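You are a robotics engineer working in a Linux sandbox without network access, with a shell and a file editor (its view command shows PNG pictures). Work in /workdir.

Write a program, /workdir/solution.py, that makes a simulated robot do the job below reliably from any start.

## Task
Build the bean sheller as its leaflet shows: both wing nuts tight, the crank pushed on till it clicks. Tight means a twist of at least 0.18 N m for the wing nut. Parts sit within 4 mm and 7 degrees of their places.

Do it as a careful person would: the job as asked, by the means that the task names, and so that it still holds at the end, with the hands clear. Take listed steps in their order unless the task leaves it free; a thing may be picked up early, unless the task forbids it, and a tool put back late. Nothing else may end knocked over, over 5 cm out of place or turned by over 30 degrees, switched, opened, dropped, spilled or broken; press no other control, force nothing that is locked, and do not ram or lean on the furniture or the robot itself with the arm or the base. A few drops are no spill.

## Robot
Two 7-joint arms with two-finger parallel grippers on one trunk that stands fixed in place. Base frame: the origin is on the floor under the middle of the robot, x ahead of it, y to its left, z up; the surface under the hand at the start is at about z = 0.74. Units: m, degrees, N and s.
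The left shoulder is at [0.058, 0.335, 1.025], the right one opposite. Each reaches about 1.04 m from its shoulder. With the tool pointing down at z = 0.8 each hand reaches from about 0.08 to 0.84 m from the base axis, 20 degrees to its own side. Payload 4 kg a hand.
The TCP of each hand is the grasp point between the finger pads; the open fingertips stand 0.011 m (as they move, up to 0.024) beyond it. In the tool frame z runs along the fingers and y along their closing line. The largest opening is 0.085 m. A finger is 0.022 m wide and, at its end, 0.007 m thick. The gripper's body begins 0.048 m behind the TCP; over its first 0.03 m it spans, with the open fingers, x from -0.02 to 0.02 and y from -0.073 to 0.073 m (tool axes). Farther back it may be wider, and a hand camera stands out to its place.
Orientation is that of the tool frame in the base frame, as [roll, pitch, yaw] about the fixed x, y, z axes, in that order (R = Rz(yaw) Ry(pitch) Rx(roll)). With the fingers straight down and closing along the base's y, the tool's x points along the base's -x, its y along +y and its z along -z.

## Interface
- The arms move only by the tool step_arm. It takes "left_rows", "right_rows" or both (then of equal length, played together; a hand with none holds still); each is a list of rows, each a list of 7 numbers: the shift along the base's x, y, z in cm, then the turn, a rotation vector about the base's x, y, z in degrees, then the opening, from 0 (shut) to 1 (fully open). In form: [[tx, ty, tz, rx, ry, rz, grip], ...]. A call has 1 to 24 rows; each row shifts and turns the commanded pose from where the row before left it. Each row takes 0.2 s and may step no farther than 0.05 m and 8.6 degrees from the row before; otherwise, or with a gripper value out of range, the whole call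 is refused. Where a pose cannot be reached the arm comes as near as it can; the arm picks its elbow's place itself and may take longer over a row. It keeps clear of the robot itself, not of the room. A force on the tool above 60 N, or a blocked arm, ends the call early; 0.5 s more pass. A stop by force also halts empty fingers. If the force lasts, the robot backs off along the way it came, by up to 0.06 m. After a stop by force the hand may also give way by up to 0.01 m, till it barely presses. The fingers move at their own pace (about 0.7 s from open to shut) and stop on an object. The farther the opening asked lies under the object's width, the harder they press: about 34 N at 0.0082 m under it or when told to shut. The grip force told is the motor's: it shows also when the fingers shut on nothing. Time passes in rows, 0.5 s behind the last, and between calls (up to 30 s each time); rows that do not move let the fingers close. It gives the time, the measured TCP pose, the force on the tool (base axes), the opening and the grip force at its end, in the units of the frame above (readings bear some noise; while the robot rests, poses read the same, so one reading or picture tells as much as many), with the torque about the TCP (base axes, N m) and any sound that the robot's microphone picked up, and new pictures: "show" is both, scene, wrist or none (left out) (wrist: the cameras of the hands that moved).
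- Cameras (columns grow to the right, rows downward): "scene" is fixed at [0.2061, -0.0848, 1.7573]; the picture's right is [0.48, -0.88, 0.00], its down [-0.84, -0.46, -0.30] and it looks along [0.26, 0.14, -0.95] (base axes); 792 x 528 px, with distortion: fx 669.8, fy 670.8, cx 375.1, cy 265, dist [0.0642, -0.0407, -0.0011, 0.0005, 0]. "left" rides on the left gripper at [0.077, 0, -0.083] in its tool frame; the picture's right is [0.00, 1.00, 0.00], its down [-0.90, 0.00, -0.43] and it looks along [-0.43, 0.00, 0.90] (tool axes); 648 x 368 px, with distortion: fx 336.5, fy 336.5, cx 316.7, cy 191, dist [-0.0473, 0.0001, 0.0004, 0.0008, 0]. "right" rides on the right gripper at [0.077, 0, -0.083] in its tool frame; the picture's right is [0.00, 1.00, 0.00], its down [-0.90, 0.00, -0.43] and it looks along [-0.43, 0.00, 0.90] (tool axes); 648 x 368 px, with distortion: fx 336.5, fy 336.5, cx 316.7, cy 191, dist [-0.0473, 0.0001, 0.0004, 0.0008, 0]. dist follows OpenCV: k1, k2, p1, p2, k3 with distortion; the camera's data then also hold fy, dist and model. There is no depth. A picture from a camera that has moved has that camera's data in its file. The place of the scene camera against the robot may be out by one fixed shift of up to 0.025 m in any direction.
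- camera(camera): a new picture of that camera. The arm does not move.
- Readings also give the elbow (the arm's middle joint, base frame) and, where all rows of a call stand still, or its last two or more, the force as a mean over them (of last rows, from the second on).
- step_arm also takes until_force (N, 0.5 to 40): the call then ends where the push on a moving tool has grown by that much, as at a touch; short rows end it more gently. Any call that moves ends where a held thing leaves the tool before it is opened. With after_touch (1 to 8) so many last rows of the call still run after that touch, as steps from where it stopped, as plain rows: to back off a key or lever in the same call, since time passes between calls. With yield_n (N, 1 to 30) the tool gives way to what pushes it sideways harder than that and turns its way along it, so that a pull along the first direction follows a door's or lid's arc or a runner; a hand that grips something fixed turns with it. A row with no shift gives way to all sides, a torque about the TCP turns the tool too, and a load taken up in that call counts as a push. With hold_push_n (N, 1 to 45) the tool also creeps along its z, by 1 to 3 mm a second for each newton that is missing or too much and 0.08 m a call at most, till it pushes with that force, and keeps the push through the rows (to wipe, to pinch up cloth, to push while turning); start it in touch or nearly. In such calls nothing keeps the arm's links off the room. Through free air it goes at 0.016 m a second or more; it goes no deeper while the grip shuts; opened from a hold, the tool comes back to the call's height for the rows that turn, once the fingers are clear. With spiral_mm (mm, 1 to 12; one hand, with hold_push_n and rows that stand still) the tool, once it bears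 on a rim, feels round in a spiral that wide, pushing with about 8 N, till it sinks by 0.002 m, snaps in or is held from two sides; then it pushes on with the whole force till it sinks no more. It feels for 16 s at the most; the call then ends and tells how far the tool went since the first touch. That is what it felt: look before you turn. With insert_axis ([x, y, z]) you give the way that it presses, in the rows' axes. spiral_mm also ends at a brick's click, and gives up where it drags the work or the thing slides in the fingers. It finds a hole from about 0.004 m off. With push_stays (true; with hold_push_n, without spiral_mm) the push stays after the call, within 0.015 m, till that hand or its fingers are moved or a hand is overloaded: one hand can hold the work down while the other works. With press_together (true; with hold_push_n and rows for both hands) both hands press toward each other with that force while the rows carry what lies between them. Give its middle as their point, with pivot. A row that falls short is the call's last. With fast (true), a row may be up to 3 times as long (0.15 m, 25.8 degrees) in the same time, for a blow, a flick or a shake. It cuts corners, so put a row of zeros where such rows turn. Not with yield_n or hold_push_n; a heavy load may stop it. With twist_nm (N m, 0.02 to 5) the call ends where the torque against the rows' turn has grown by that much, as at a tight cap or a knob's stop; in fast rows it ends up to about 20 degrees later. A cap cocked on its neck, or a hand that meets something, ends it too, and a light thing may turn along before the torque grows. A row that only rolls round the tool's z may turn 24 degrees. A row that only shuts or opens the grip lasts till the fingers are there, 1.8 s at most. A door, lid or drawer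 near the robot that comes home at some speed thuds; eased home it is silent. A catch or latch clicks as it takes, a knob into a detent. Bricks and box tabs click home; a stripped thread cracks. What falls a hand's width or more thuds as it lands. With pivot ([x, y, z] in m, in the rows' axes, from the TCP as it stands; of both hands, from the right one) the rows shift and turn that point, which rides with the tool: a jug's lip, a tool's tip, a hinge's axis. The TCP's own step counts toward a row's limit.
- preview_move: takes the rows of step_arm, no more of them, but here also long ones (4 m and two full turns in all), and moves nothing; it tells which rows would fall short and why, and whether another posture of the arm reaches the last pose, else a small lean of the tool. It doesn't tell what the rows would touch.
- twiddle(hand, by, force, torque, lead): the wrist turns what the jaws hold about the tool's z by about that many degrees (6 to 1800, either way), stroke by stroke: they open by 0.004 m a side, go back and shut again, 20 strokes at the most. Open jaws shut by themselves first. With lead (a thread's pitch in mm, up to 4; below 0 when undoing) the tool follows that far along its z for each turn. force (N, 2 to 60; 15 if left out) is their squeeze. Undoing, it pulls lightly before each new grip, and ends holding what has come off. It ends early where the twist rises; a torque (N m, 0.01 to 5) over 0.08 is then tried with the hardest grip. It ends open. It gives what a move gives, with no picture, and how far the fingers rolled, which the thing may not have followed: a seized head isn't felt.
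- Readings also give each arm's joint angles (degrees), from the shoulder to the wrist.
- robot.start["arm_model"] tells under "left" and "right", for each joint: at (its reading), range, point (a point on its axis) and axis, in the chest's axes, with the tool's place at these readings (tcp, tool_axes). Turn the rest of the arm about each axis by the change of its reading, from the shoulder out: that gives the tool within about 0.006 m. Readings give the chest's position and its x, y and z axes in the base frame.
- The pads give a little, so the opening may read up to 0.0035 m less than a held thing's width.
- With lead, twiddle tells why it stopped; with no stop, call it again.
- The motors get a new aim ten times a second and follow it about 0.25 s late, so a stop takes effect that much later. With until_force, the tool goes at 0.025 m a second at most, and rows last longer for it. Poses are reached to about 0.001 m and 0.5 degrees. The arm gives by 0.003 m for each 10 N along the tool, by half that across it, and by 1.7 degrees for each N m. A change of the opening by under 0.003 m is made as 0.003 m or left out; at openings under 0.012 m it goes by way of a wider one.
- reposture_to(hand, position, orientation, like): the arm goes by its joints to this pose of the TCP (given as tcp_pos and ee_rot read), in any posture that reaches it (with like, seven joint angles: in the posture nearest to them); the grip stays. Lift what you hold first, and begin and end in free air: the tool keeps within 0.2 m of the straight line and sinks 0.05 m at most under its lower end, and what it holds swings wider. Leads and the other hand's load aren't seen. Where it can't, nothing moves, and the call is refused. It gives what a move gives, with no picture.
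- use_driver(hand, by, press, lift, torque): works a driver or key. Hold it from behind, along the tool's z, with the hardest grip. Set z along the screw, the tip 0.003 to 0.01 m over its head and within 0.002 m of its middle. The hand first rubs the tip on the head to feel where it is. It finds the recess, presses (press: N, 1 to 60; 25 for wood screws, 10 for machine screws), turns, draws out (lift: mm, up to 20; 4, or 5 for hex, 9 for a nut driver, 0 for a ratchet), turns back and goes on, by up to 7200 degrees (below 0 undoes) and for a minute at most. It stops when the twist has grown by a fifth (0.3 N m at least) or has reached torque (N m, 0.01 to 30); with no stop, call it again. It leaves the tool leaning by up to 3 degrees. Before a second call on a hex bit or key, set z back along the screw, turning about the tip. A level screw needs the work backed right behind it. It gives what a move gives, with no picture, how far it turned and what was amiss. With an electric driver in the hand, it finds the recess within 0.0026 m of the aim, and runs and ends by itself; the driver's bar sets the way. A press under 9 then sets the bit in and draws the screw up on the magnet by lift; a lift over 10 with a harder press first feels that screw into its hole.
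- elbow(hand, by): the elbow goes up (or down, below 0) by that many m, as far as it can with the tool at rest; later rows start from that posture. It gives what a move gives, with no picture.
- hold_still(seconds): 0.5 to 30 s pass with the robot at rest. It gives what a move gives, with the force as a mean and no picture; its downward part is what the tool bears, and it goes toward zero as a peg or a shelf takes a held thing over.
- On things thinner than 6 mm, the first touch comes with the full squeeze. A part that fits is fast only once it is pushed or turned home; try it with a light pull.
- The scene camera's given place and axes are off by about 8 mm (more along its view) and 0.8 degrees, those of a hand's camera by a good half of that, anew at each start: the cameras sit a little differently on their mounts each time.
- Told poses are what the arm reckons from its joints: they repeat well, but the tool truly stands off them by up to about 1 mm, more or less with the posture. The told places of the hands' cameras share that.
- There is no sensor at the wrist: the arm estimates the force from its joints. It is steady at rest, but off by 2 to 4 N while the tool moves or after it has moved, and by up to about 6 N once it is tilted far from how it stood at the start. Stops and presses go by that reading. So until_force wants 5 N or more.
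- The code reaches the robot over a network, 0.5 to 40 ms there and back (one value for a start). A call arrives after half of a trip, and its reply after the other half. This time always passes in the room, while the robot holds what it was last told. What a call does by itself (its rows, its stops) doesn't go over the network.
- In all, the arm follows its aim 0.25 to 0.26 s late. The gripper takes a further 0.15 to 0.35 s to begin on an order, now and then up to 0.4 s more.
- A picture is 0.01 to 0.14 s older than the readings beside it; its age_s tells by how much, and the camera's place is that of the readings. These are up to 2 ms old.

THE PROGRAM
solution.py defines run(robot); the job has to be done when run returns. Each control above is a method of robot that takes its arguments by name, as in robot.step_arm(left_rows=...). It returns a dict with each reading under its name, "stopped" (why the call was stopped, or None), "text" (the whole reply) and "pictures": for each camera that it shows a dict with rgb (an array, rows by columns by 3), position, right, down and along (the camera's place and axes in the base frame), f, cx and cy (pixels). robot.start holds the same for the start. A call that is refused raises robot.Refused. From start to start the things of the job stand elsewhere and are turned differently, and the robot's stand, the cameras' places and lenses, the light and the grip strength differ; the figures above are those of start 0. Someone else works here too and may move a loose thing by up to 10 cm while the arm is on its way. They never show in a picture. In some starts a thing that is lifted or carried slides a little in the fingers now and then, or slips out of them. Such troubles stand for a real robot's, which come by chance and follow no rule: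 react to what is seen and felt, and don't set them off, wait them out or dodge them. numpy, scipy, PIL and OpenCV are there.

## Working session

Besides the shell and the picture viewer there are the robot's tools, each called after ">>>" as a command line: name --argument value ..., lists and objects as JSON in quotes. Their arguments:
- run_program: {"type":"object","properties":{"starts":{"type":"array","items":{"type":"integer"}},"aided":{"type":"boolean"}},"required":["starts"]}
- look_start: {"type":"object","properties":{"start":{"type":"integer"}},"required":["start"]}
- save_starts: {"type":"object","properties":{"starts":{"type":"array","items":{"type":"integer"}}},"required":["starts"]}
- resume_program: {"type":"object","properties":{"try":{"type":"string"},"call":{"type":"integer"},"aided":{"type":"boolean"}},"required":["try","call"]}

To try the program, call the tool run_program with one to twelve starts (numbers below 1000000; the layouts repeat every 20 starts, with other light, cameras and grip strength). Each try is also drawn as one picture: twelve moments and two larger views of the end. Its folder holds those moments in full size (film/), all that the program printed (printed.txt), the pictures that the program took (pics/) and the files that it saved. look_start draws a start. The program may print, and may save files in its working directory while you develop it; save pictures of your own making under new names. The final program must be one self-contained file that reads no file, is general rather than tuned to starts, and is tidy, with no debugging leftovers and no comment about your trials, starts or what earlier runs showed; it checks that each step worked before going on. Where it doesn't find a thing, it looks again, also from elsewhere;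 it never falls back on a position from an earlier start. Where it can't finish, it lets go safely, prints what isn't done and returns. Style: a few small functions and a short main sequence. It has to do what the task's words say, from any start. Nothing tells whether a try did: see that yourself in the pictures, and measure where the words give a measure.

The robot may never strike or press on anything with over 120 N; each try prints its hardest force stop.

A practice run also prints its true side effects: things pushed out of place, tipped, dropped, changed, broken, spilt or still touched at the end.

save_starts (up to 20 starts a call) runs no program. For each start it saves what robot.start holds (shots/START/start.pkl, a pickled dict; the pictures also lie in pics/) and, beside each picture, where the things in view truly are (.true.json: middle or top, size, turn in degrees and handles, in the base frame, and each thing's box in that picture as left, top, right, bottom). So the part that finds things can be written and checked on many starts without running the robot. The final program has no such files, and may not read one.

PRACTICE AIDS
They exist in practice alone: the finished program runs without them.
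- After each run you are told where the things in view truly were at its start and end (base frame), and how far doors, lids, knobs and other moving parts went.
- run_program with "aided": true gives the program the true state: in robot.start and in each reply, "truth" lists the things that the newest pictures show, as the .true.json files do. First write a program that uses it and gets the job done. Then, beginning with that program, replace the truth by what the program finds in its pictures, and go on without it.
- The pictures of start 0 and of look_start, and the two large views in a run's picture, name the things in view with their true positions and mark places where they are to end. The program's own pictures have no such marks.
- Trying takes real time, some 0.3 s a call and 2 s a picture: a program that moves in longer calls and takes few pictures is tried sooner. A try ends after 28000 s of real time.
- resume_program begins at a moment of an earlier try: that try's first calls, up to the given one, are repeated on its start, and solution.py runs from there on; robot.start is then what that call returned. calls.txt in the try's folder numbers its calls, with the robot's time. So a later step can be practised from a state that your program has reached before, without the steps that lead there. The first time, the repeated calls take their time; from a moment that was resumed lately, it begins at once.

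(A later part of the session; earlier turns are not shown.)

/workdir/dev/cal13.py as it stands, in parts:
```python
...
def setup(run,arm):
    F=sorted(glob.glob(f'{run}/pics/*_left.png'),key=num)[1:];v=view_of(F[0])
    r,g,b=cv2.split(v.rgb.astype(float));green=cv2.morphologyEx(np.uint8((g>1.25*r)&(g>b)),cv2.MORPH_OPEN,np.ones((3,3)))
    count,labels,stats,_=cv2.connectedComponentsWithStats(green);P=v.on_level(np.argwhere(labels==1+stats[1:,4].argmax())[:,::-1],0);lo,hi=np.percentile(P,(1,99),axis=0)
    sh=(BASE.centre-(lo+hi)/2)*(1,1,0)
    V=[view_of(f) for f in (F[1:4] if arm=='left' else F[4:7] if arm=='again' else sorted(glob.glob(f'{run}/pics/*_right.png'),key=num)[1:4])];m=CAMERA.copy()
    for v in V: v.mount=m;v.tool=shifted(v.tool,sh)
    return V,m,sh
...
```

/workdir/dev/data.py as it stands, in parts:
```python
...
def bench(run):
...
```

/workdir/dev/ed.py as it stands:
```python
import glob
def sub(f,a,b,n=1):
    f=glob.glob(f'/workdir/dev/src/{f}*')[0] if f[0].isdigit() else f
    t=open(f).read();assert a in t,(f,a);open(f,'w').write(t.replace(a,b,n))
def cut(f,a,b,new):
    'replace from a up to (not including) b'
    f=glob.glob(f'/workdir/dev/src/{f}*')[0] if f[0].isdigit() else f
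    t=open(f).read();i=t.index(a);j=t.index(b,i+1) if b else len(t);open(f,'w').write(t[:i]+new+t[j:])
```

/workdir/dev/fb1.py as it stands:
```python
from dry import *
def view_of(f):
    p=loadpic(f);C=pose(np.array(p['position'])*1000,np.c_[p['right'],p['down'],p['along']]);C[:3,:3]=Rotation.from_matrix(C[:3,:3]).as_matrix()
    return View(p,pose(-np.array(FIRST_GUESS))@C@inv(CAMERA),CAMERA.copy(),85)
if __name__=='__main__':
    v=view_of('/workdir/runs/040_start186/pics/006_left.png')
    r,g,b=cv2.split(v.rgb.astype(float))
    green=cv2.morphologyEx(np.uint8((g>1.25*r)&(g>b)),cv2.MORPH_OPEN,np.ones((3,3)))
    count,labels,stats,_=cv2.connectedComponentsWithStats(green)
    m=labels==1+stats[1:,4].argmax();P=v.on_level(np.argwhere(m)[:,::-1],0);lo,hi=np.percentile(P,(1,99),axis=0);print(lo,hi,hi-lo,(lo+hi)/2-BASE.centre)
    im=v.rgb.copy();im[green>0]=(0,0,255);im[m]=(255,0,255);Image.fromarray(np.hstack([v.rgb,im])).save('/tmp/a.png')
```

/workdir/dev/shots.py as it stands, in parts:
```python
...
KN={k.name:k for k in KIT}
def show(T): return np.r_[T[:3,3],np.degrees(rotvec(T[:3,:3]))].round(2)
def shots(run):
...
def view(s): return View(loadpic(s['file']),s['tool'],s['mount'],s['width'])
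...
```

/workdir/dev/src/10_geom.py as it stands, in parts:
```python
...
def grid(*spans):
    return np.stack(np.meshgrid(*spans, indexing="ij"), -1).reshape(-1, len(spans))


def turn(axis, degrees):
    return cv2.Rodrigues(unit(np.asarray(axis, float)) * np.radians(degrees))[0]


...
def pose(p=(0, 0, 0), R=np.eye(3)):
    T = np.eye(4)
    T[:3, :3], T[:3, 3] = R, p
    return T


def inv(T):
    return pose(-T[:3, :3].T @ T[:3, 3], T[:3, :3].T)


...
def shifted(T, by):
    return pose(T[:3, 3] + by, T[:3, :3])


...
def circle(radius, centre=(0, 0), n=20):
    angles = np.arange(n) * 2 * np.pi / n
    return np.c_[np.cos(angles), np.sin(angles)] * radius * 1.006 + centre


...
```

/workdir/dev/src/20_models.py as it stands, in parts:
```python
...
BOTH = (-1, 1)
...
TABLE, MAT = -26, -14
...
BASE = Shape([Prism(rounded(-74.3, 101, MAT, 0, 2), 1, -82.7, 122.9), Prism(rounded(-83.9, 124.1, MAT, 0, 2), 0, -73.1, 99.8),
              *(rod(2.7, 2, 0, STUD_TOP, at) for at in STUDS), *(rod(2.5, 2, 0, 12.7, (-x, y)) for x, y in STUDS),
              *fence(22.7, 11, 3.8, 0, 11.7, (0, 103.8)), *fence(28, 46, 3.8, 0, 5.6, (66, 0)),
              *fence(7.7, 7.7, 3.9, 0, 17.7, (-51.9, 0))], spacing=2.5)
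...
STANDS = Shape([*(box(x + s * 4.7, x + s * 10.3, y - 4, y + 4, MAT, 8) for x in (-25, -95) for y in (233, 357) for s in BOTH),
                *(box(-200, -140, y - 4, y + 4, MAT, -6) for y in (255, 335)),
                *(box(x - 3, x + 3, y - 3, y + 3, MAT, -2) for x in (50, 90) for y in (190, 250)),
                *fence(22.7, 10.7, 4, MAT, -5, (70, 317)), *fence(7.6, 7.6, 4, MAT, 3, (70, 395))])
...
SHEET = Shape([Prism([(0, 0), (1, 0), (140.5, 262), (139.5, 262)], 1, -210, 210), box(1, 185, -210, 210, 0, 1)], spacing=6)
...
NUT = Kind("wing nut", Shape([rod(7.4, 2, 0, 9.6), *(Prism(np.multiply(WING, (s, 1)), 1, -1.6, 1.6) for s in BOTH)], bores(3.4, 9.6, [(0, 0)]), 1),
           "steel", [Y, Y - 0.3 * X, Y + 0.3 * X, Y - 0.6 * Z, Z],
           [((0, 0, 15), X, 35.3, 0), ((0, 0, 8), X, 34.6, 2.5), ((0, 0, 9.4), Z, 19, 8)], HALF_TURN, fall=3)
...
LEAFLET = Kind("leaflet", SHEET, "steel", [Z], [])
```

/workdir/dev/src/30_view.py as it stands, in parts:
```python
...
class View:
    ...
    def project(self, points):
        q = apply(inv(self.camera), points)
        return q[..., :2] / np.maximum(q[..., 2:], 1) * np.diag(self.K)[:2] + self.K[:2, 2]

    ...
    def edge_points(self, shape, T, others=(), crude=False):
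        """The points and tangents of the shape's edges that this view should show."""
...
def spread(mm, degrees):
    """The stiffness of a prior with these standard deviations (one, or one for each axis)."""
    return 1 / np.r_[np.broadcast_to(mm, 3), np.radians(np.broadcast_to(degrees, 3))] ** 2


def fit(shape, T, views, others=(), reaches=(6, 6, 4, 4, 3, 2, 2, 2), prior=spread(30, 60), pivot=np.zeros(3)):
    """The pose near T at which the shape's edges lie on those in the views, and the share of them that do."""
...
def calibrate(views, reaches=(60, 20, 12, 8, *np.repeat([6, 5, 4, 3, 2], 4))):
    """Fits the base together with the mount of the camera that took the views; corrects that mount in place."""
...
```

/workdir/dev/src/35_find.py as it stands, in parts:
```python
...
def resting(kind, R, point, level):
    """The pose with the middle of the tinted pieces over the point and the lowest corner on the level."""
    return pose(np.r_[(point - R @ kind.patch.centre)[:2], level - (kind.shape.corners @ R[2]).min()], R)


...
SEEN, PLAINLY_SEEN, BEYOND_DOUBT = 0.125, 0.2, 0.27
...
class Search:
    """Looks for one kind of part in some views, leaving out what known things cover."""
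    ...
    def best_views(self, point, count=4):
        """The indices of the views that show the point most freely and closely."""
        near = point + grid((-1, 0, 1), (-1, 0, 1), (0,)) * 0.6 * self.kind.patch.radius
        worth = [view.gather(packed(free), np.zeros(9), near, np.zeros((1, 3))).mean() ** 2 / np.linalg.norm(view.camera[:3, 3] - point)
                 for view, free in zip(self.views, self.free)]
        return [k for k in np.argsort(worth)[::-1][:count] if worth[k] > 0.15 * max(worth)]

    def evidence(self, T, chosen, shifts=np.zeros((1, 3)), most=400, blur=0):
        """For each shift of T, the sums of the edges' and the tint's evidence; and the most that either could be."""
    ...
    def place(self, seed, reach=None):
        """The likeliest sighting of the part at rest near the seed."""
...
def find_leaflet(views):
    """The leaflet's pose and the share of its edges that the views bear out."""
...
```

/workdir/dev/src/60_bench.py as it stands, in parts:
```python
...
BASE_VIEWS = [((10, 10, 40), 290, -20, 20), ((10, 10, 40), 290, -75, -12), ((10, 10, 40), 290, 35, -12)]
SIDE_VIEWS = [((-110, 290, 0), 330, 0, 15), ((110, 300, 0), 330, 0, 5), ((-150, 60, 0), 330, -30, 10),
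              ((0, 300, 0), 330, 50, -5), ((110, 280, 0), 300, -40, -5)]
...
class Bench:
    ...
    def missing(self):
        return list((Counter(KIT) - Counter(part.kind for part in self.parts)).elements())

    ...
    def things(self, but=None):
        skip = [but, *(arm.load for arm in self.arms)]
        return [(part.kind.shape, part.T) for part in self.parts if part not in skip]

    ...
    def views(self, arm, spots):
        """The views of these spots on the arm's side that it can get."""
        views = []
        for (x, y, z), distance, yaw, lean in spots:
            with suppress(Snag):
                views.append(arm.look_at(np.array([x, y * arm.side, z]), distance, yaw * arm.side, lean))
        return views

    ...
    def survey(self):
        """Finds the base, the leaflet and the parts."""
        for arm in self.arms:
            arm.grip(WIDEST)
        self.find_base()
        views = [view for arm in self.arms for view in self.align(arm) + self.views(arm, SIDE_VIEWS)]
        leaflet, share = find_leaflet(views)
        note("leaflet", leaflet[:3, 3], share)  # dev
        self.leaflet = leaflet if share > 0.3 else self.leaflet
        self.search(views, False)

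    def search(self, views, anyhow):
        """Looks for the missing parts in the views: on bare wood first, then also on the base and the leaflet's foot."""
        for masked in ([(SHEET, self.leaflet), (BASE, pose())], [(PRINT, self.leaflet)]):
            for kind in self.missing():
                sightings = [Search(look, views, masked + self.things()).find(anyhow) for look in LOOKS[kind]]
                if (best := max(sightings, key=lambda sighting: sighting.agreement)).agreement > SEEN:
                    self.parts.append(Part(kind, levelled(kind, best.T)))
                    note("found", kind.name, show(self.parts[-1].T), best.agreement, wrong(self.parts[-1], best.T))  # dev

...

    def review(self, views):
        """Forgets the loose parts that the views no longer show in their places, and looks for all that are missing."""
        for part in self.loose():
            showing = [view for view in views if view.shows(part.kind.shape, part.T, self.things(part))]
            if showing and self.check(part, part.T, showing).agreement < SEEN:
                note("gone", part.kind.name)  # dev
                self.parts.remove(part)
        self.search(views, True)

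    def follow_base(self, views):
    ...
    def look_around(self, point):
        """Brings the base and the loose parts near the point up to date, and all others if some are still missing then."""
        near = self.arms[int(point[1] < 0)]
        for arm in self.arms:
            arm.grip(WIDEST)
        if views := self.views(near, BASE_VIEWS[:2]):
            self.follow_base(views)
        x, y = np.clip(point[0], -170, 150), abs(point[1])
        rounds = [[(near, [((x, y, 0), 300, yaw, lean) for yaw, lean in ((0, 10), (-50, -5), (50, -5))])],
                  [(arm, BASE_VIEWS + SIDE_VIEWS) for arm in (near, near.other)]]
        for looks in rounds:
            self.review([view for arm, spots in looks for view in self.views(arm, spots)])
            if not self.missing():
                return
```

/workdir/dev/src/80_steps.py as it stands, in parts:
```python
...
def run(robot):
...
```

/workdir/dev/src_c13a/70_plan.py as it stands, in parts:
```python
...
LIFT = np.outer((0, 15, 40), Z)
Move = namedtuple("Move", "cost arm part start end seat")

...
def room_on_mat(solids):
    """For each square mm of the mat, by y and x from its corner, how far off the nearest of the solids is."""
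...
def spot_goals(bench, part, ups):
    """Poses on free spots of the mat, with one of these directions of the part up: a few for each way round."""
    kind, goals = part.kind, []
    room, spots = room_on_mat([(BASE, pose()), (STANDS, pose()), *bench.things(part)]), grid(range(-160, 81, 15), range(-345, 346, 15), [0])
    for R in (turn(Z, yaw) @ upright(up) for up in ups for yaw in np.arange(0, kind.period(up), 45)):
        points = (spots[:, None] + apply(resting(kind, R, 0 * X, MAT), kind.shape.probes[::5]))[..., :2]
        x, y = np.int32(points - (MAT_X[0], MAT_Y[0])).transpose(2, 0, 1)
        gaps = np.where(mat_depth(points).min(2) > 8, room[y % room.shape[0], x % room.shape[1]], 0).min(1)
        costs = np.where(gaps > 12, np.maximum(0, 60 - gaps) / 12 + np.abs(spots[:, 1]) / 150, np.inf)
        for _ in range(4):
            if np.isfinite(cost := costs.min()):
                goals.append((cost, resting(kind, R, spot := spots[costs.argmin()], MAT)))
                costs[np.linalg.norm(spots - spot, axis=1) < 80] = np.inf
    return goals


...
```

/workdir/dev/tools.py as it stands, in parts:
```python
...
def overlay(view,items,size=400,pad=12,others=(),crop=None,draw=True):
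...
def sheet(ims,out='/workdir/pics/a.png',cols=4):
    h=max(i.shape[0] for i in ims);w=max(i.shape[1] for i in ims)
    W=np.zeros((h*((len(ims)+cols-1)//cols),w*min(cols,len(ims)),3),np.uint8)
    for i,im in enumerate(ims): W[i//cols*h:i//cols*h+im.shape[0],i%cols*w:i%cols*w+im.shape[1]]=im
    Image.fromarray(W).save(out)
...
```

```bash
cd /workdir/runs; grep -n "found\|gone" 042_start166/log.txt | cut -c1-170; cat ../dev/src/35_find.py; python3 - <<'E'
import glob,re,numpy as np,collections
for what in ('found','studied'):
  D=collections.defaultdict(list)
  for f in sorted(glob.glob('0[34]*/log.txt')+glob.glob('02[4-9]*/log.txt')):
    for l in open(f):
        if what=='found' and (m:=re.search(r'found ([a-z ]+) \[.*?\] ([\d.]+)',l)): D[m.group(1)].append(float(m.group(2)))
        if what=='studied' and (m:=re.search(r'studied ([a-z ]+) [\d.-]+ ([\d.]+)',l)): D[m.group(1)].append(float(m.group(2)))
  for k,v in D.items(): v=np.array(v);print(what,k,len(v),np.sort(v[v>.05])[:10],np.median(v))
E
```

```text
4:[39 151s] found top plate [-170.17  295.38   -5.6    -0.75    0.14    0.03] 0.48 TRUE [ 0.2 -0.4  0.6] tilt 0 vs 1
5:[39 151s] found gear guard [162.23 280.75 -25.34   0.04  -0.16 -20.24] 0.24 TRUE [-0.   0.1 -1.1] tilt 0 vs 0
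6:[39 151s] found feed chute [169.82 375.02 -27.03  -0.34   0.41 125.05] 0.38 TRUE [-0.3  0.2  0.6] tilt 0 vs 0
7:[39 151s] found crank [-120.07 -184.92   -4.2     0.27   -0.07   -0.08] 0.39 
8:[39 151s] found white roller [-95.67 295.34   5.05  -0.42   0.    -0.07] 0.33 TRUE [ 0.7 -0.3  1. ] tilt 90 vs 0
9:[39 151s] found black roller [-25.82 295.53   5.22  -0.6    0.    -0.29] 0.31 TRUE [ 0.8 -0.5  0.9] tilt 90 vs 1
10:[39 151s] found pod pan [-199.7    96.49  -14.41    0.71   -0.97   89.22] 0.3 TRUE [-0.3 -1.2  0.4] tilt 0 vs 1
11:[39 151s] found side frame [ 70.13 190.27 -15.05   0.09  -0.16 179.43] 0.25 TRUE [-0.2 -0.2  1. ] tilt 0 vs 0
12:[39 151s] found side frame [ 70.32 250.27 -13.95  -0.08  -0.24   0.01] 0.24 TRUE [-0.1 -0.4 -0. ] tilt 0 vs 0
13:[39 151s] found red buffer [  22.1  -169.3   -14.27    0.46    0.35 -180.  ] 0.53 TRUE [-0.1 -0.7  0.3] tilt 0 vs 0
14:[39 151s] found red buffer [  34.96 -332.71  -14.03   -0.54    0.32  180.  ] 0.55 TRUE [ 0.1 -0.3  0. ] tilt 0 vs 0
15:[39 151s] found brass bearing [  87.22 -291.68  -14.25   -0.33   -0.47   91.13] 0.29 TRUE [-0.2 -0.3  0.3] tilt 0 vs 1
16:[39 151s] found brass bearing [  52.97 -113.43  -14.06    0.02   -0.4    72.97] 0.28 TRUE [ 0.1 -0.5  0.1] tilt 0 vs 0
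17:[39 151s] found black bearing [ 145.11 -273.56  -25.77   -0.05    0.02    4.92] 0.31 TRUE [-0.1 -0.4 -0.2] tilt 0 vs 0
18:[39 151s] found black bearing [ 166.3  -225.49  -25.92    0.      0.22   17.26] 0.31 TRUE [-0.3 -0.5 -0.1] tilt 0 vs 0
19:[39 151s] found white bearing [  74.21 -176.47  -14.25   -0.26    0.27  160.41] 0.33 TRUE [-0.2 -0.6 -0.3] tilt 0 vs 0
20:[39 151s] found white bearing [ 163.94 -329.67  -26.25   -0.37   -0.11  126.03] 0.29 TRUE [ 0.1 -0.3 -0.2] tilt 0 vs 0
21:[39 151s] found wing nut [-136.8  -317.42   -6.99   89.89   -2.88   -3.06] 0.27 
274:[964 2362s] found wing nut [147.45 235.49 -14.34 110.39  55.87  31.82] 0.13 
285:[1026 2607s] gone wing nut
286:[1026 2607s] found wing nut [-63.09  35.24  -5.62  86.28 -31.3  -14.87] 0.13 TRUE [ 87.8  35.1 141.9] tilt 0 vs 89
289:[1046 2680s] found wing nut [139.89 228.71  -2.66 116.66  35.42  20.28] 0.14 TRUE [-124.5 -159.9  143.6] tilt 0 vs 59
293:[1147 3096s] found wing nut [-158.14 -303.01   -7.43  -11.33 -116.99 -114.43] 0.33 


# ---------------------------------------------------------------- finding parts

def smooth(image, sigma):
    for _ in range(2):
        image = cv2.blur(image, (1 + 2 * round(1.2 * sigma),) * 2)
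    return image


def mat_depth(points):
    """How far inside the mat's rim the points lie, along x and along y."""
    return np.minimum(points[..., :2] - (MAT_X[0], MAT_Y[0]), (MAT_X[1], MAT_Y[1]) - points[..., :2])


def upright(up):
    """The least turn that takes this direction to the vertical."""
    return turn(np.cross(up, Z) + 1e-9 * X, np.degrees(np.arccos(np.clip(up[2], -1, 1))))


def resting(kind, R, point, level):
    """The pose with the middle of the tinted pieces over the point and the lowest corner on the level."""
    return pose(np.r_[(point - R @ kind.patch.centre)[:2], level - (kind.shape.corners @ R[2]).min()], R)


def resting_poses(kind, point):
    """Each way that the part may lie near the point: flat (with its levels) or leaning on the mat's rim."""
    depth, reach = mat_depth(point), min(kind.shape.radius, 30)
    levels = [TABLE] * int(depth.min() < reach) + sorted({MAT, MAT + kind.perch}) * int(depth.min() > -reach)
    levels += [0] * int(BASE.distance(np.r_[point[:2], -1][None])[0] < 0)
    rim = np.eye(3)[depth.argmin()] * np.sign(point[depth.argmin()])
    leans = [turn(np.cross(Z, rim), np.degrees(np.arctan(9 / kind.shape.radius)))] * int(abs(depth.min()) < 0.8 * kind.shape.radius)
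    for up in kind.rests:
        period = kind.period(up)
        for yaw in np.linspace(0, period, round(period / np.clip(280 / kind.shape.radius, 5, 15)), endpoint=False):
            R = turn(Z, yaw) @ upright(up)
            yield resting(kind, R, point, 0), levels, False
            yield from ((resting(kind, lean @ R, point, 0), [TABLE + 1], True) for lean in leans)


@cache
def attitudes(kind):
    """Rotations spread evenly over all the ways that the part could be turned."""
    heights, angles, ups = np.linspace(-0.99, 0.99, 120), np.arange(120) * np.pi * (1 + 5 ** 0.5), []
    for up in np.c_[np.sqrt(1 - heights ** 2)[:, None] * np.c_[np.cos(angles), np.sin(angles)], heights]:
        if all(A[:3, :3] @ up @ other < 0.975 for other in ups for A in kind.alike):
            ups.append(up)
    return [turn(Z, yaw) @ upright(up) for up in ups for yaw in range(0, 360, 15)]


Sighting = namedtuple("Sighting", "score T agreement")
NOTHING = Sighting(0, None, 0)


def likeliest(sightings):
    return max(sightings, key=lambda sighting: sighting.score, default=NOTHING)


SEEN, PLAINLY_SEEN, BEYOND_DOUBT = 0.125, 0.2, 0.27
WOBBLES = [cv2.Rodrigues(np.radians(by))[0] for by in grid(range(-16, 17, 8), range(-16, 17, 8), (-8, 0, 8))]
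NEARBY = grid(range(-12, 13, 3), range(-12, 13, 3), range(-8, 25, 4))
FLAT, LEANING, ANYHOW = spread((10, 10, 0.5), (0.7, 0.7, 20)), spread((10, 10, 3), (8, 8, 20)), spread(10, 15)


class Search:
    """Looks for one kind of part in some views, leaving out what known things cover."""

    def __init__(self, kind, views, known):
        self.kind, self.views, self.known, self.maps = kind, views, known, {}
        self.free = [1 - cv2.dilate(view.outline(known + view.blockers), np.ones((3, 3), np.uint8)) for view in views]
        for free in self.free:
            free[[0, -1]] = 0
        self.tint = [packed(unpacked(view.tints[kind.tint]) * free) for view, free in zip(views, self.free)]

    def edges(self, k, sigma):
        if (k, sigma) not in self.maps:
            layers = (smooth(unpacked(layer), sigma) * (1 + sigma / 2) - 0.08 for layer in self.views[k].edge_maps)
            self.maps[k, sigma] = np.array([packed(layer * self.free[k]) for layer in layers])
        return self.maps[k, sigma]

    def seeds(self, middle, reach):
        """Points within reach of the middle that have the part's tint in all views, the likeliest first."""
        kind, size = self.kind, np.prod(self.kind.patch.high - self.kind.patch.low) ** (1 / 3)
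        heights = {round(apply(resting(kind, upright(up), X, level), kind.patch.centre)[2] / 10) * 10
                   for up in kind.rests for level in (TABLE, MAT + kind.perch)}
        cells = grid(*(np.arange(-r, r + 1, 5.0) + m for m, r in zip(middle, reach)), sorted(heights))
        votes, seen = np.zeros(len(cells)), np.full(len(cells), 0.7)
        for view, tint, free in zip(self.views, self.tint, self.free):
            pixels = view.project(cells)
            inside = view.covers(pixels)
            x, y = pixels[inside].astype(int).T
            blur = 0.25 * size * view.K[0, 0] / (view.camera[2, 3] + 40)
            free = np.float32(free * view.outline([(BOARD, pose())]))
            tinted, edges = np.maximum(unpacked(tint), 0), unpacked(view.edge_maps.max(0))
            core, halo, weight, edgy = (smooth(image, blur * k)[y, x] for image, k in ((tinted * free, 1), (tinted, 3), (free, 1), (edges, 2)))
            votes[inside] += np.sqrt(np.maximum(core - 0.8 * halo, 0) * np.clip(edgy / 0.1, 0, 1))
            seen[inside] += weight * 0.8 + 0.2
        votes /= seen
        while votes.max() > 0.2:
            seed = peak = cells[votes.argmax()]
            for _ in range(3):
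                near = np.linalg.norm(cells - seed, axis=1) < kind.patch.radius
                seed = np.average(cells[near], axis=0, weights=votes[near] ** 4)
            votes[np.linalg.norm((cells - peak)[:, :2], axis=1) < 0.7 * size + 8] = 0
            yield seed

    def best_views(self, point, count=4):
        """The indices of the views that show the point most freely and closely."""
        near = point + grid((-1, 0, 1), (-1, 0, 1), (0,)) * 0.6 * self.kind.patch.radius
        worth = [view.gather(packed(free), np.zeros(9), near, np.zeros((1, 3))).mean() ** 2 / np.linalg.norm(view.camera[:3, 3] - point)
                 for view, free in zip(self.views, self.free)]
        return [k for k in np.argsort(worth)[::-1][:count] if worth[k] > 0.15 * max(worth)]

    def evidence(self, T, chosen, shifts=np.zeros((1, 3)), most=400, blur=0):
        """For each shift of T, the sums of the edges' and the tint's evidence; and the most that either could be."""
        sums, full, centre = np.zeros((2, len(shifts))), np.full(2, 1e-6), apply(T, self.kind.patch.centre)
        for k in chosen:
            view = self.views[k]
            scale = view.K[0, 0] / np.linalg.norm(view.camera[:3, 3] - centre)
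            points, tangents = view.edge_points(self.kind.shape, T, crude=True)
            step = 1 + len(points) // most
            directions = np.abs(view.across(points[::step], tangents[::step])[1] @ DIRECTIONS.T).argmax(1)
            edges = self.edges(k, round(blur * 336 / (view.camera[2, 3] + 40)))
            sums[0] += view.gather(edges, directions, points[::step], shifts).sum(0) * step * self.kind.shape.spacing * scale
            stride = max(2, round(scale * self.kind.patch.radius / (0.4 * np.sqrt(most))))
            inside = view.on_level(np.argwhere(view.outline([(self.kind.patch, T)])[::stride, ::stride])[:, ::-1] * stride, centre[2])
            sums[1] += view.gather(self.tint[k], np.zeros(len(inside)), inside, shifts).sum(0) * stride ** 2 / scale / 16
            full += len(points) * self.kind.shape.spacing * scale, len(inside) * stride ** 2 / scale / 16
        return sums, full

    def settle(self, T, chosen, prior, reaches=(6, 4, 3, 3, 2, 2)):
        """The part as fitted from T on, with its score and how well the edges, and a little the tint, agree with it."""
        T = fit(self.kind.shape, T, [self.views[k] for k in chosen], self.known, reaches, prior)[0]
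        sums, full = self.evidence(T, chosen)
        return Sighting(sums.sum() * (1 if prior is FLAT else 0.95), T, sums[:, 0] / full @ (1, 0.05))

    def place(self, seed, reach=None):
        """The likeliest sighting of the part at rest near the seed."""
        kind, chosen = self.kind, self.best_views(seed)
        span = np.arange(-1, 1.01, 1 / 7) * (reach or np.clip(0.5 * kind.shape.radius, 10, 24))
        trials = []
        for T, levels, leaning in resting_poses(kind, seed):
            shifts = grid(levels, span, span)[:, ::-1]
            scores = self.evidence(T, chosen[:3], shifts, 120, 0.3 * (span[1] - span[0]))[0].sum(0)
            trials += [(row.max(), shifted(T, moves[row.argmax()]), leaning)
                       for row, moves in zip(np.split(scores, len(levels)), np.split(shifts, len(levels)))]
        best = likeliest(self.settle(T, chosen, LEANING if leaning else FLAT) for _, T, leaning in sorted(trials, key=lambda trial: -trial[0])[:8])
        return likeliest([best, self.settle(best.T, chosen, ANYHOW)])

    def sift(self, poses, shifts, chosen, blur):
        """The likeliest sighting that comes of these poses and their shifts."""
        scores = np.array([self.evidence(T, chosen[:3], shifts, 120, blur)[0].sum(0) for T in poses])
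        return likeliest(self.settle(shifted(poses[k], shifts[scores[k].argmax()]), chosen, ANYHOW, (4 + 2 * blur, 6, 4, 3, 3, 2, 2))
                         for k in np.argsort(-scores.max(1))[:14])

    def place_anyhow(self, seed):
        """Like place, for a part that has fallen on other things; nothing unless it is plain to see."""
        kind, chosen = self.kind, self.best_views(seed)
        span = np.arange(-1, 1.01, 1 / 4) * np.clip(0.35 * kind.shape.radius, 10, 24)
        best = self.sift([resting(kind, R, seed, 0) for R in attitudes(kind)], grid(span, span, (TABLE, MAT, -2, 10)), chosen, span[-1] / 8)
        centre, ends = apply(best.T, kind.shape.centre), half_turns((X, kind.shape.centre))
        wobbles = [pose(centre, R) @ pose(-centre) @ best.T @ end for R in WOBBLES for end in ends]
        best = likeliest([best, self.sift(wobbles, NEARBY, chosen, 1.5)])
        whole = any(self.views[k].shows(kind.shape, best.T, []) for k in chosen)
        return best if whole and best.agreement > PLAINLY_SEEN else NOTHING

    def confirm(self, T):
        """The sighting of the part at T, unless it clearly lies otherwise there."""
        best, centre = self.settle(T, range(len(self.views)), FLAT), apply(T, self.kind.patch.centre)
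        if self.best_views(centre):
            for rival, margin in ((self.place(centre, 8), 0.04), (self.place_anyhow(centre), 0.1)):
                best = rival if rival.score > best.score + margin * abs(best.score) else best
        return best

    def find(self, anyhow):
        """Like place, or if need be and allowed like place_anyhow, for anywhere on the table."""
        best, seeds = NOTHING, list(itertools.islice(filter(self.best_views, self.seeds((30, 0), (280, 540))), 14))
        for method, count, enough in [(self.place, 14, PLAINLY_SEEN), (self.place_anyhow, 4 * anyhow, BEYOND_DOUBT)]:
            for seed in seeds[:count]:
                if best.agreement < enough and (sighting := method(seed)).agreement > SEEN:
                    best = likeliest([best, sighting])
        return best


def find_leaflet(views):
    """The leaflet's pose and the share of its edges that the views bear out."""
    search, fits = Search(LEAFLET, views, [(BASE, pose())]), []
    trials = [pose((170, 20, TABLE), turn(Z, yaw)) for yaw in range(-14, 15, 2)]
    shifts = grid(np.arange(-120, 121, 4), np.arange(-51, 52, 3), [0])[:, (1, 0, 2)]
    scores = np.array([search.evidence(T, range(len(views)), shifts, 150, 1.5)[0].T @ (1, 0.2) for T in trials])
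    for _ in range(8):
        k, i = np.unravel_index(scores.argmax(), scores.shape)
        fits.append(fit(SHEET, shifted(trials[k], shifts[i]), views, prior=spread((10, 10, 0.3), (0.1, 1, 5))))
        scores[:, np.abs(shifts[:, 1] - shifts[i, 1]) < 9] = -np.inf
    return max(fits, key=lambda result: result[1])
found top plate 34 [0.4  0.45 0.48 0.48 0.48 0.48 0.48 0.49 0.49 0.5 ] 0.51
found gear guard 40 [0.13 0.15 0.16 0.24 0.26 0.26 0.27 0.27 0.28 0.28] 0.35
found feed chute 34 [0.24 0.25 0.31 0.32 0.32 0.33 0.33 0.33 0.33 0.33] 0.365
found crank 36 [0.33 0.34 0.34 0.35 0.35 0.35 0.35 0.35 0.36 0.36] 0.38
found white roller 35 [0.26 0.29 0.29 0.3  0.3  0.3  0.3  0.3  0.31 0.31] 0.32
found black roller 49 [0.25 0.26 0.27 0.27 0.27 0.27 0.27 0.27 0.27 0.27] 0.3
found pod pan 33 [0.27 0.27 0.27 0.28 0.29 0.29 0.29 0.29 0.29 0.29] 0.3
found side frame 82 [0.13 0.13 0.15 0.15 0.15 0.15 0.15 0.16 0.17 0.2 ] 0.28
found red buffer 68 [0.37 0.4  0.44 0.44 0.44 0.45 0.47 0.48 0.48 0.49] 0.53
found brass bearing 70 [0.15 0.16 0.2  0.22 0.23 0.23 0.23 0.24 0.24 0.24] 0.27
found black bearing 66 [0.18 0.18 0.21 0.21 0.22 0.23 0.24 0.24 0.25 0.25] 0.29
found white bearing 74 [0.13 0.21 0.21 0.22 0.22 0.22 0.22 0.22 0.22 0.22] 0.27
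found wing nut 128 [0.13 0.13 0.13 0.13 0.14 0.14 0.14 0.15 0.15 0.16] 0.295
studied side frame 86 [0.07 0.07 0.08 0.08 0.08 0.11 0.11 0.14 0.17 0.18] 0.315
studied brass bearing 74 [0.3  0.31 0.31 0.32 0.32 0.32 0.32 0.33 0.33 0.33] 0.36
studied black roller 45 [0.24 0.24 0.24 0.24 0.25 0.25 0.25 0.25 0.25 0.25] 0.28
studied white bearing 78 [0.14 0.23 0.24 0.24 0.25 0.27 0.27 0.27 0.27 0.27] 0.33
studied white roller 30 [0.2  0.23 0.24 0.24 0.24 0.25 0.26 0.26 0.26 0.26] 0.275
studied black bearing 58 [0.17 0.27 0.32 0.32 0.32 0.32 0.33 0.33 0.34 0.34] 0.37
studied red buffer 63 [0.45 0.48 0.48 0.49 0.51 0.53 0.53 0.54 0.55 0.55] 0.57
studied pod pan 29 [0.26 0.26 0.26 0.26 0.26 0.28 0.28 0.28 0.29 0.29] 0.29
studied feed chute 33 [0.33 0.36 0.37 0.37 0.38 0.38 0.38 0.39 0.39 0.39] 0.4
studied top plate 28 [0.46 0.46 0.47 0.47 0.47 0.47 0.47 0.47 0.48 0.48] 0.48
studied wing nut 183 [0.07 0.08 0.08 0.08 0.09 0.09 0.09 0.1  0.1  0.11] 0.3
studied gear guard 57 [0.1  0.36 0.36 0.37 0.37 0.4  0.4  0.4  0.4  0.41] 0.44
studied crank 36 [0.34 0.35 0.35 0.36 0.36 0.37 0.37 0.37 0.37 0.37] 0.38
```

```bash
cd /workdir/dev; cat > n166.py <<'E'
from shots import *
S=shots('/workdir/keep/042_start166');true=np.array([-155,-295,-7]);ims=[]
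for lo,hi in ((6,40),(930,965),(1066,1102),(1112,1148)):
    ss=[s for n,s in S.items() if lo<n<hi];V=[view(s) for s in ss];s=ss[-1]
    parts=s['parts'] if lo>10 else S[min(n for n in S if n>41)]['parts']
    q=Search(NUT,V,[(SHEET,S[max(S)]['leaf']),(BASE,pose())]+[(KN[n].shape,T) for n,T in parts])
    seeds=np.array(list(itertools.islice(q.seeds((30,0),(280,540)),40)));d=np.linalg.norm((seeds-true)[:,:2],axis=1) if len(seeds) else np.array([999])
    print(lo,len(V),len(seeds),d.argmin(),d.min().round(),seeds[:16,:2].round().astype(int).tolist());b=q.place(true);print('   direct',b.score,b.agreement,show(b.T))
    ims+=[overlay(V[k],[(NUT.shape,b.T)],240,30,draw=False) for k in q.best_views(true,3)]
    for k in q.best_views(true,3):
        v=V[k];v.rgb=np.dstack([q.tint[k]]*3);ims.append(overlay(v,[(NUT.shape,b.T)],240,30,draw=False))
sheet(ims,'/tmp/a.png',6)
E
python3 n166.py
```

```text
6 16 40 3 6.0 [[143, -92], [141, -164], [141, -128], [-160, -297], [145, 65], [144, -43], [136, -65], [140, 220], [147, 186], [145, 97], [130, -108], [145, 124], [144, 21], [144, -5], [145, 156], [139, 135]]
   direct 238.82287136483012 0.33051603532886914 [-160.53 -303.66   -7.15    5.53 -125.09 -124.51]
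930 16 30 15 1.0 [[145, 83], [141, -97], [148, 227], [145, 117], [142, -163], [147, 187], [145, 144], [144, -37], [144, 34], [143, 160], [138, -66], [143, -2], [140, -133], [136, -147], [132, -17], [-155, -296]]
   direct 263.2807687783308 0.31332196165470105 [-158.45 -302.98   -6.69  -13.6  -117.27 -116.16]
1066 16 32 14 1.0 [[145, 74], [142, -93], [141, -158], [144, -27], [149, 226], [140, -122], [148, 187], [145, 31], [144, 5], [145, 108], [139, -60], [145, 156], [146, 129], [127, -103], [-155, -296], [132, -8]]
   direct 260.79662156302174 0.3200473055191592 [-158.3  -303.23   -6.89  -11.56 -117.17 -114.97]
1112 17 30 14 1.0 [[145, 74], [148, 186], [145, 30], [144, -10], [142, -48], [145, 108], [140, -72], [145, 156], [141, -106], [149, 228], [141, -162], [146, 129], [140, -130], [132, 12], [-155, -296], [128, -117]]
   direct 273.56230516945857 0.3306584884368397 [-158.12 -303.02   -7.43  -11.3  -116.99 -114.43]
```

View /tmp/a.png

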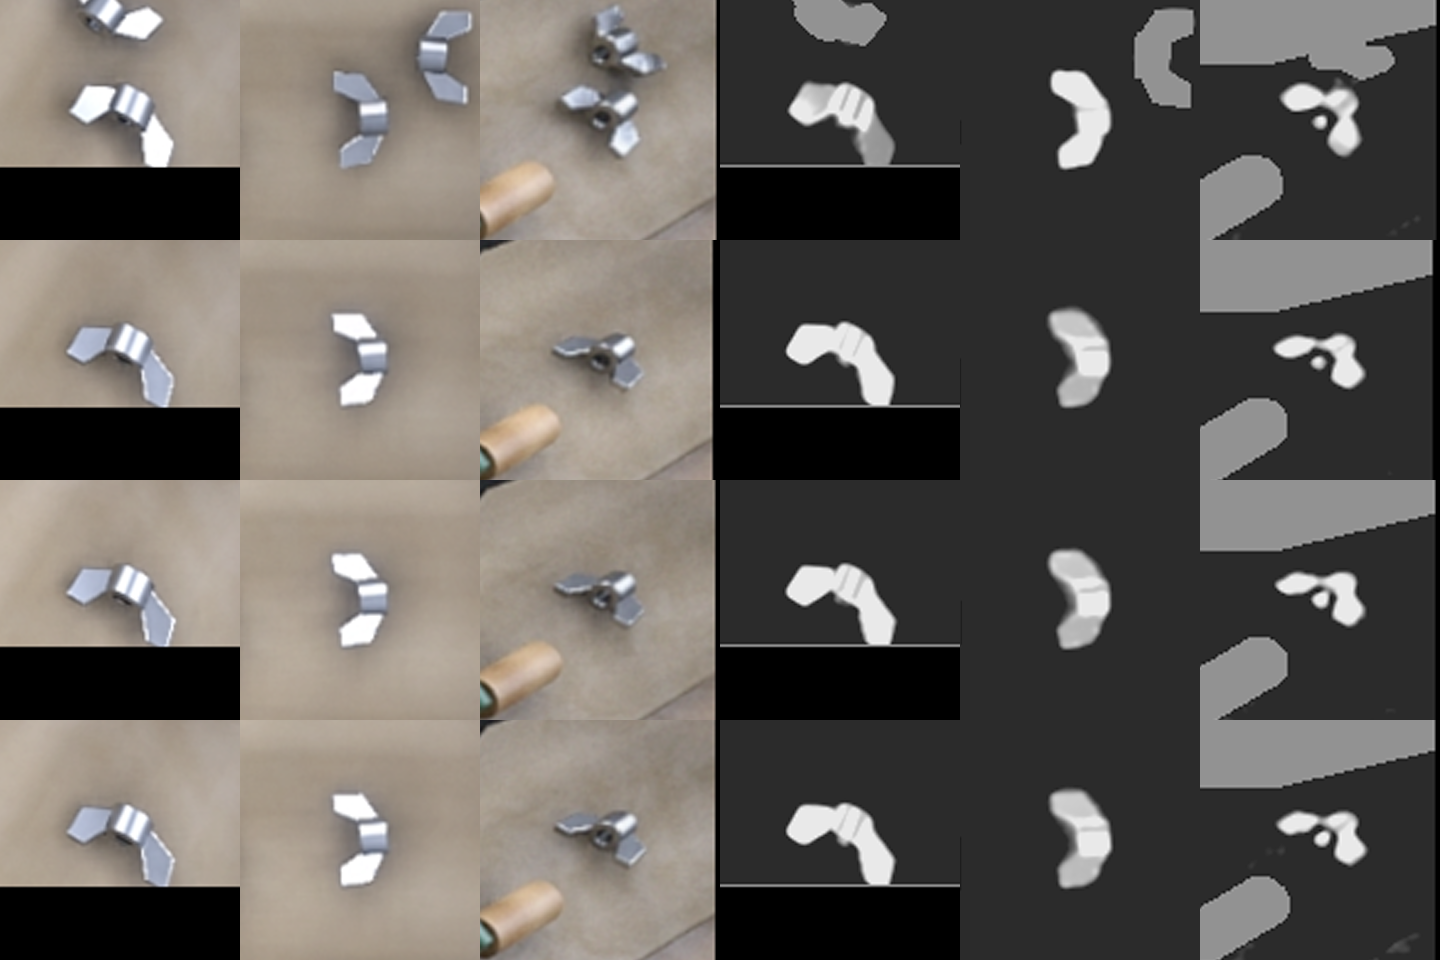

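```bash
cd /workdir/runs; for f in 0[2-4]*/log.txt; do n=${f#*start}; n=${n%%/*}; grep -h "] leaflet" $f | sed "s|^|$((n%20)) ${f%%/*} |"; done | sort -n | cut -c1-90; cd ../dev; cat > lf13.py <<'E'
from shots import *
S=shots('/workdir/keep/042_start166');V=[view(s) for n,s in S.items() if 6<n<40];L=S[max(S)]['leaf'];ims=[]
V=[view(s) for n,s in S.items() if 930<n<965];print(show(L));L2,sh=find_leaflet(V);print(show(L2),sh)
for v in [V[i] for i in (1,2,4,7,9,10)]:
    im=v.rgb.copy()
    for T,c in ((L,(255,0,255)),(L2,(0,0,255))):
        for p in v.project(v.edge_points(SHEET,T)[0]): cv2.circle(im,(int(p[0]*8),int(p[1]*8)),10,c,-1,cv2.LINE_AA,3)
    ims.append(im)
sheet(ims,'/tmp/a.png',3)
E
python3 lf13.py
```

```text
0 024_start0 [38 147s] leaflet [166.16 -23.42 -25.28] 0.45
0 031_start100 [39 147s] leaflet [166.32 -23.79 -25.22] 0.48
1 025_start41 [38 160s] leaflet [175.74  74.09 -25.45] 0.56
1 035_start121 [40 164s] leaflet [176.07  74.13 -25.3 ] 0.43
2 024_start22 [38 172s] leaflet [162.88  18.41 -25.37] 0.52
2 026_start62 [38 172s] leaflet [162.43  17.83 -25.05] 0.51
3 024_start23 [38 172s] leaflet [185.08 -20.31 -25.06] 0.53
3 031_start103 [41 174s] leaflet [185.43 -20.09 -25.12] 0.44
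4 026_start64 [38 132s] leaflet [160.9   -1.76 -25.09] 0.56
4 035_start124 [39 135s] leaflet [160.95  -2.01 -25.41] 0.48
5 025_start45 [38 147s] leaflet [182.12 -41.86 -25.31] 0.5
6 035_start126 [39 149s] leaflet [145.12  29.06 -25.21] 0.47
6 042_start166 [39 151s] leaflet [154.16  29.08 -25.7 ] 0.35
6 042_start186 [39 152s] leaflet [150.61  27.63 -25.84] 0.21
7 024_start27 [38 135s] leaflet [156.8   35.4  -25.43] 0.45
7 026_start67 [38 145s] leaflet [157.22  34.82 -25.69] 0.49
8 024_start28 [38 160s] leaflet [187.25  83.95 -25.13] 0.44
8 031_start108 [40 171s] leaflet [187.17  84.19 -25.27] 0.46
9 025_start49 [38 171s] leaflet [158.63   7.   -25.08] 0.53
9 035_start129 [41 176s] leaflet [158.41   7.37 -25.08] 0.42
9 042_start189 [40 177s] leaflet [158.94   7.02 -24.99] 0.53
10 027_start70 [38 147s] leaflet [177.77  63.93 -25.37] 0.53
11 025_start51 [38 146s] leaflet [145.66   0.12 -25.34] 0.45
11 035_start131 [39 148s] leaflet [145.6   -0.16 -25.29] 0.48
11 042_start171 [39 152s] leaflet [145.49  -0.29 -25.42] 0.43
12 025_start52 [38 171s] leaflet [156.86  -0.88 -25.31] 0.43
12 027_start72 [38 172s] leaflet [157.44  -0.76 -25.29] 0.48
13 025_start53 [38 148s] leaflet [183.16  33.9  -25.29] 0.54
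13 035_start133 [39 150s] leaflet [182.87  33.86 -25.3 ] 0.46
14 030_start74 [39 147s] leaflet [178.09  57.34 -25.29] 0.55
14 031_start114 [39 135s] leaflet [178.14  57.84 -25.35] 0.49
15 031_start115 [40 151s] leaflet [172.71   9.65 -25.25] 0.5
16 024_start36 [38 172s] leaflet [166.22  16.81 -25.18] 0.48
16 035_start136 [41 175s] leaflet [165.87  17.53 -25.31] 0.42
17 030_start77 [39 148s] leaflet [176.24   9.38 -25.42] 0.5
18 031_start118 [39 147s] leaflet [140.1   14.8  -25.28] 0.47
19 035_start139 [39 151s] leaflet [166.98   3.12 -25.34] 0.47
[154.16  29.08 -25.7    0.04  -0.47  -0.79]
[145.31  29.48 -25.64  -0.    -0.58  -0.9 ] 0.44873772603431916
```

View /tmp/a.png

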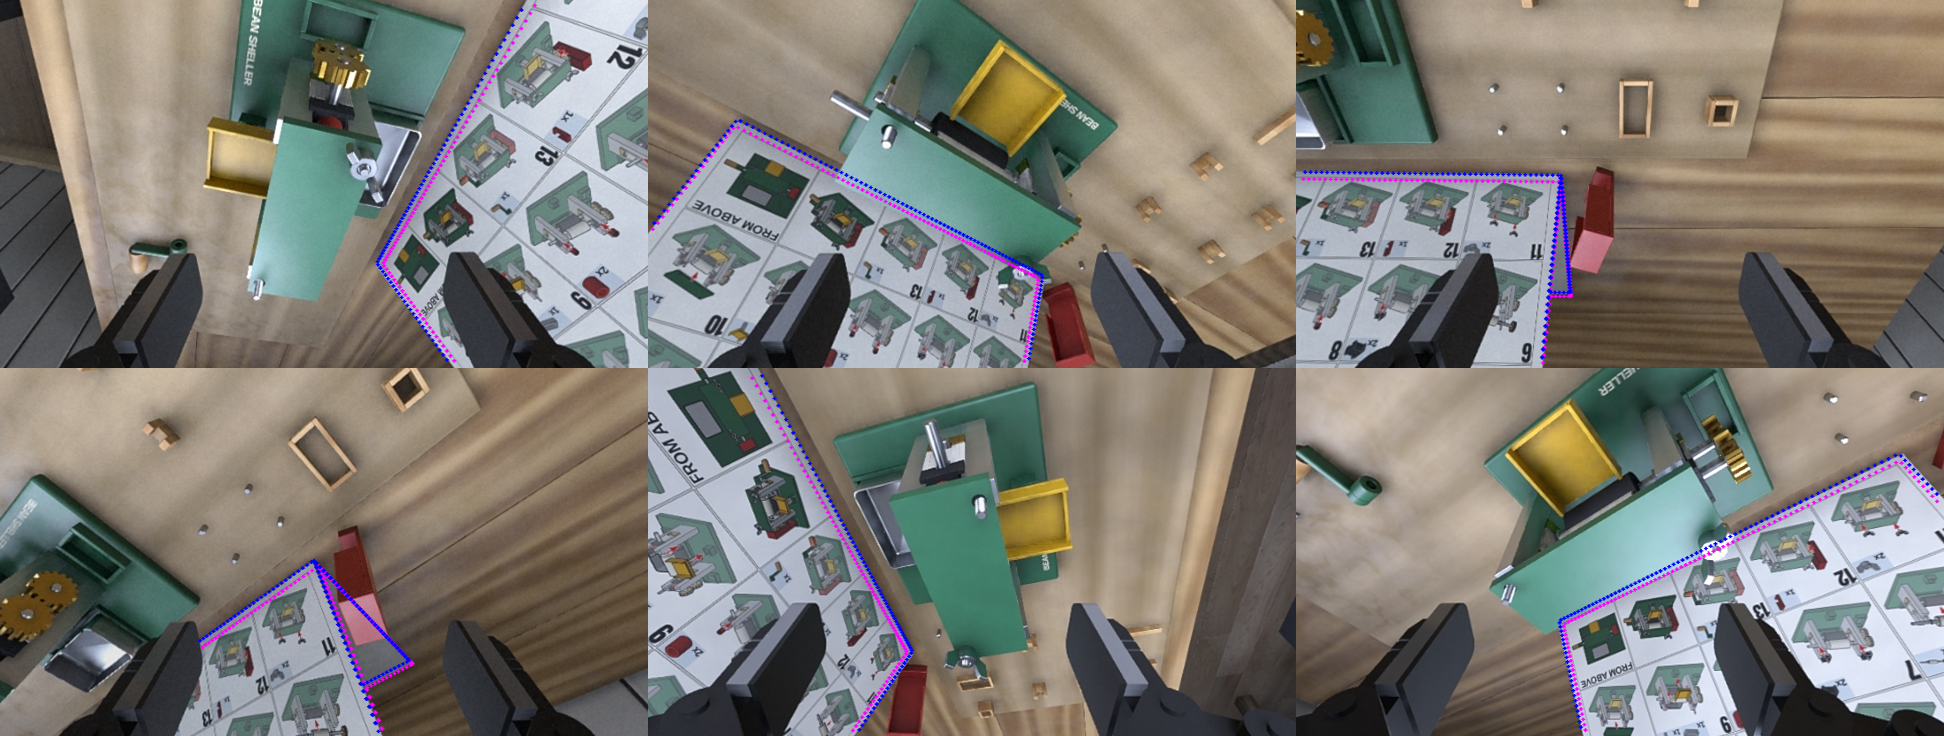

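```bash
cd /workdir/dev; cp -r src src_c13b; python3 - <<'E'
from ed import *
cut('35','def find_leaflet(',None,'''def find_leaflet(views):
    """The leaflet's pose and the share of its edges that the views bear out."""
    def best_fit(starts):
        return max((fit(SHEET, T, views, prior=spread((10, 10, 0.3), (0.1, 1, 5))) for T in starts), key=lambda result: result[1])

    search, peaks = Search(LEAFLET, views, [(BASE, pose())]), []
    trials = [pose((170, 20, TABLE), turn(Z, yaw)) for yaw in range(-14, 15, 2)]
    shifts = grid(np.arange(-120, 121, 4), np.arange(-51, 52, 3), [0])[:, (1, 0, 2)]
    scores = np.array([search.evidence(T, range(len(views)), shifts, 150, 1.5)[0].T @ (1, 0.2) for T in trials])
    for _ in range(8):
        k, i = np.unravel_index(scores.argmax(), scores.shape)
        peaks.append(shifted(trials[k], shifts[i]))
        scores[:, np.abs(shifts[:, 1] - shifts[i, 1]) < 9] = -np.inf
    rough = best_fit(shifted(T, X * x) for T in peaks for x in (0, -8))[0]
    return best_fit(shifted(rough, by) for by in grid((-8, -4, 0), (-5, 0, 5), [0]))
''')
sub('60','self.search(views, False)','self.search(views, False, SEEN)')
sub('60','def search(self, views, anyhow):','def search(self, views, anyhow, least):')
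sub('60','key=lambda sighting: sighting.agreement)).agreement > SEEN:','key=lambda sighting: sighting.agreement)).agreement > least:')
sub('60','''    def review(self, views):
        """Forgets the loose parts that the views no longer show in their places, and looks for all that are missing."""''','''    def review(self, views):
        """Forgets the loose parts that the views no longer show in their places."""''')
sub('60','''        self.search(views, True)
''','')
cut('60','        rounds = [[(near,',None,'''        views = self.views(near, [((x, y, 0), 300, yaw, lean) for yaw, lean in ((0, 10), (-50, -5), (50, -5))])
        self.review(views)
        self.search(views, True, PLAINLY_SEEN)
        if self.missing():
            views += [view for arm in (near, near.other) for view in self.views(arm, BASE_VIEWS + SIDE_VIEWS)]
            self.review(views)
            self.search(views, True, SEEN)
''')
sub('70','''    """Poses on free spots of the mat, with one of these directions of the part up: a few for each way round."""''',
'''    """Poses on free spots of the mat, rather away from the table's edge, with one of these directions up: a few for each way round and side."""''')
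cut('70','        costs = np.where(gaps > 12,','    return goals','''        for side in BOTH:
            costs = np.where((gaps > 12) & (side * SPOTS[:, 1] >= 0), np.maximum(0, 60 - gaps) / 12 + SPOT_COSTS, np.inf)
            for _ in range(3):
                if np.isfinite(cost := costs.min()):
                    goals.append((cost, resting(kind, R, spot := SPOTS[costs.argmin()], MAT)))
                    costs[np.linalg.norm(SPOTS - spot, axis=1) < 80] = np.inf
''')
sub('70','''    room, spots = room_on_mat([(BASE, pose()), (STANDS, pose()), *bench.things(part)]), grid(range(-160, 81, 15), range(-345, 346, 15), [0])''',
'''    room = room_on_mat([(BASE, pose()), (STANDS, pose()), *bench.things(part)])''')
sub('70','points = (spots[:, None]','points = (SPOTS[:, None]')
sub('70','''Move = namedtuple''','''SPOTS = grid(range(-160, 81, 15), range(-345, 346, 15), [0])
SPOT_COSTS = np.abs(SPOTS[:, 1]) / 150 + np.abs(SPOTS[:, 0] + 40) / 40 - 1.5
Move = namedtuple''')
E
cat > lf14.py <<'E'
from cal13 import *
def survey_views(run):
    out=[]
    for arm in ('left','right'):
        V,m,sh=setup(run,arm);T,_=calibrate(V)
        F=sorted(glob.glob(f'{run}/pics/*_{arm}.png'),key=num)[1+(arm=='left'):][:8]
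        for f in F:
            v=view_of(f);v.mount=m;v.tool=inv(T)@shifted(v.tool,sh);out.append(v)
    return out
def one(run):
    V=survey_views(run);t0=time.time();L,s=find_leaflet(V);return f'{int(run[-3:])%20} {run[-12:]} {show(L)} {s:.2f} {time.time()-t0:.0f}s'
if __name__=='__main__':
    from multiprocessing import Pool
    cv2.setNumThreads(1)
    with Pool(2) as p:
        for t in p.imap(one,[r for r in sorted(glob.glob('/workdir/keep/*')) if not r.endswith('040_start186')]): print(t,flush=True)
E
time python3 lf14.py
```

```text
1 039_start161 [175.   73.8 -24.3  -0.1   0.4   1.6] 0.51 4s
4 039_start164 [160.4  -1.6 -24.5   0.    0.    2.3] 0.50 4s
6 039_start166 [144.8  29.6 -24.6  -0.    0.   -1. ] 0.51 6s
8 039_start168 [186.3  84.1 -24.4  -0.1  -0.1  -9.5] 0.53 5s
11 039_start171 [145.4   0.5 -25.1  -0.   -1.1   1.2] 0.42 4s
14 039_start174 [177.5  57.7 -24.5  -0.   -0.2   1.7] 0.55 5s
17 039_start177 [175.8   9.8 -24.4   0.1   0.2  -1.4] 0.58 5s
9 040_start189 [158.2   7.1 -23.8  -0.   -0.1   1.7] 0.59 5s
11 040_start191 [144.9  -0.1 -24.5  -0.2   0.8   1.1] 0.53 6s
13 040_start193 [182.5  33.9 -24.8  -0.    0.6   7.3] 0.55 5s
15 040_start195 [172.4  10.1 -24.2   0.   -0.1   1.4] 0.56 4s
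16 040_start196 [165.7  17.5 -25.2   0.   -0.2   4.8] 0.50 3s
18 040_start198 [139.5  14.6 -24.8  -0.2   0.    0.1] 0.35 4s
19 040_start199 [166.1   3.2 -24.4   0.    0.7   3.4] 0.50 4s
6 042_start166 [144.8  29.4 -24.6  -0.1  -0.1  -1. ] 0.53 6s
11 042_start171 [145.3  -0.5 -24.9  -0.2   0.4   1. ] 0.45 5s
6 042_start186 [145.6  29.5 -24.8  -0.1  -0.7  -1.1] 0.47 4s
9 042_start189 [158.4   7.1 -24.1  -0.   -0.2   1.8] 0.57 4s
real	1m54.036s
user	3m34.321s
sys	0m2.287s
```

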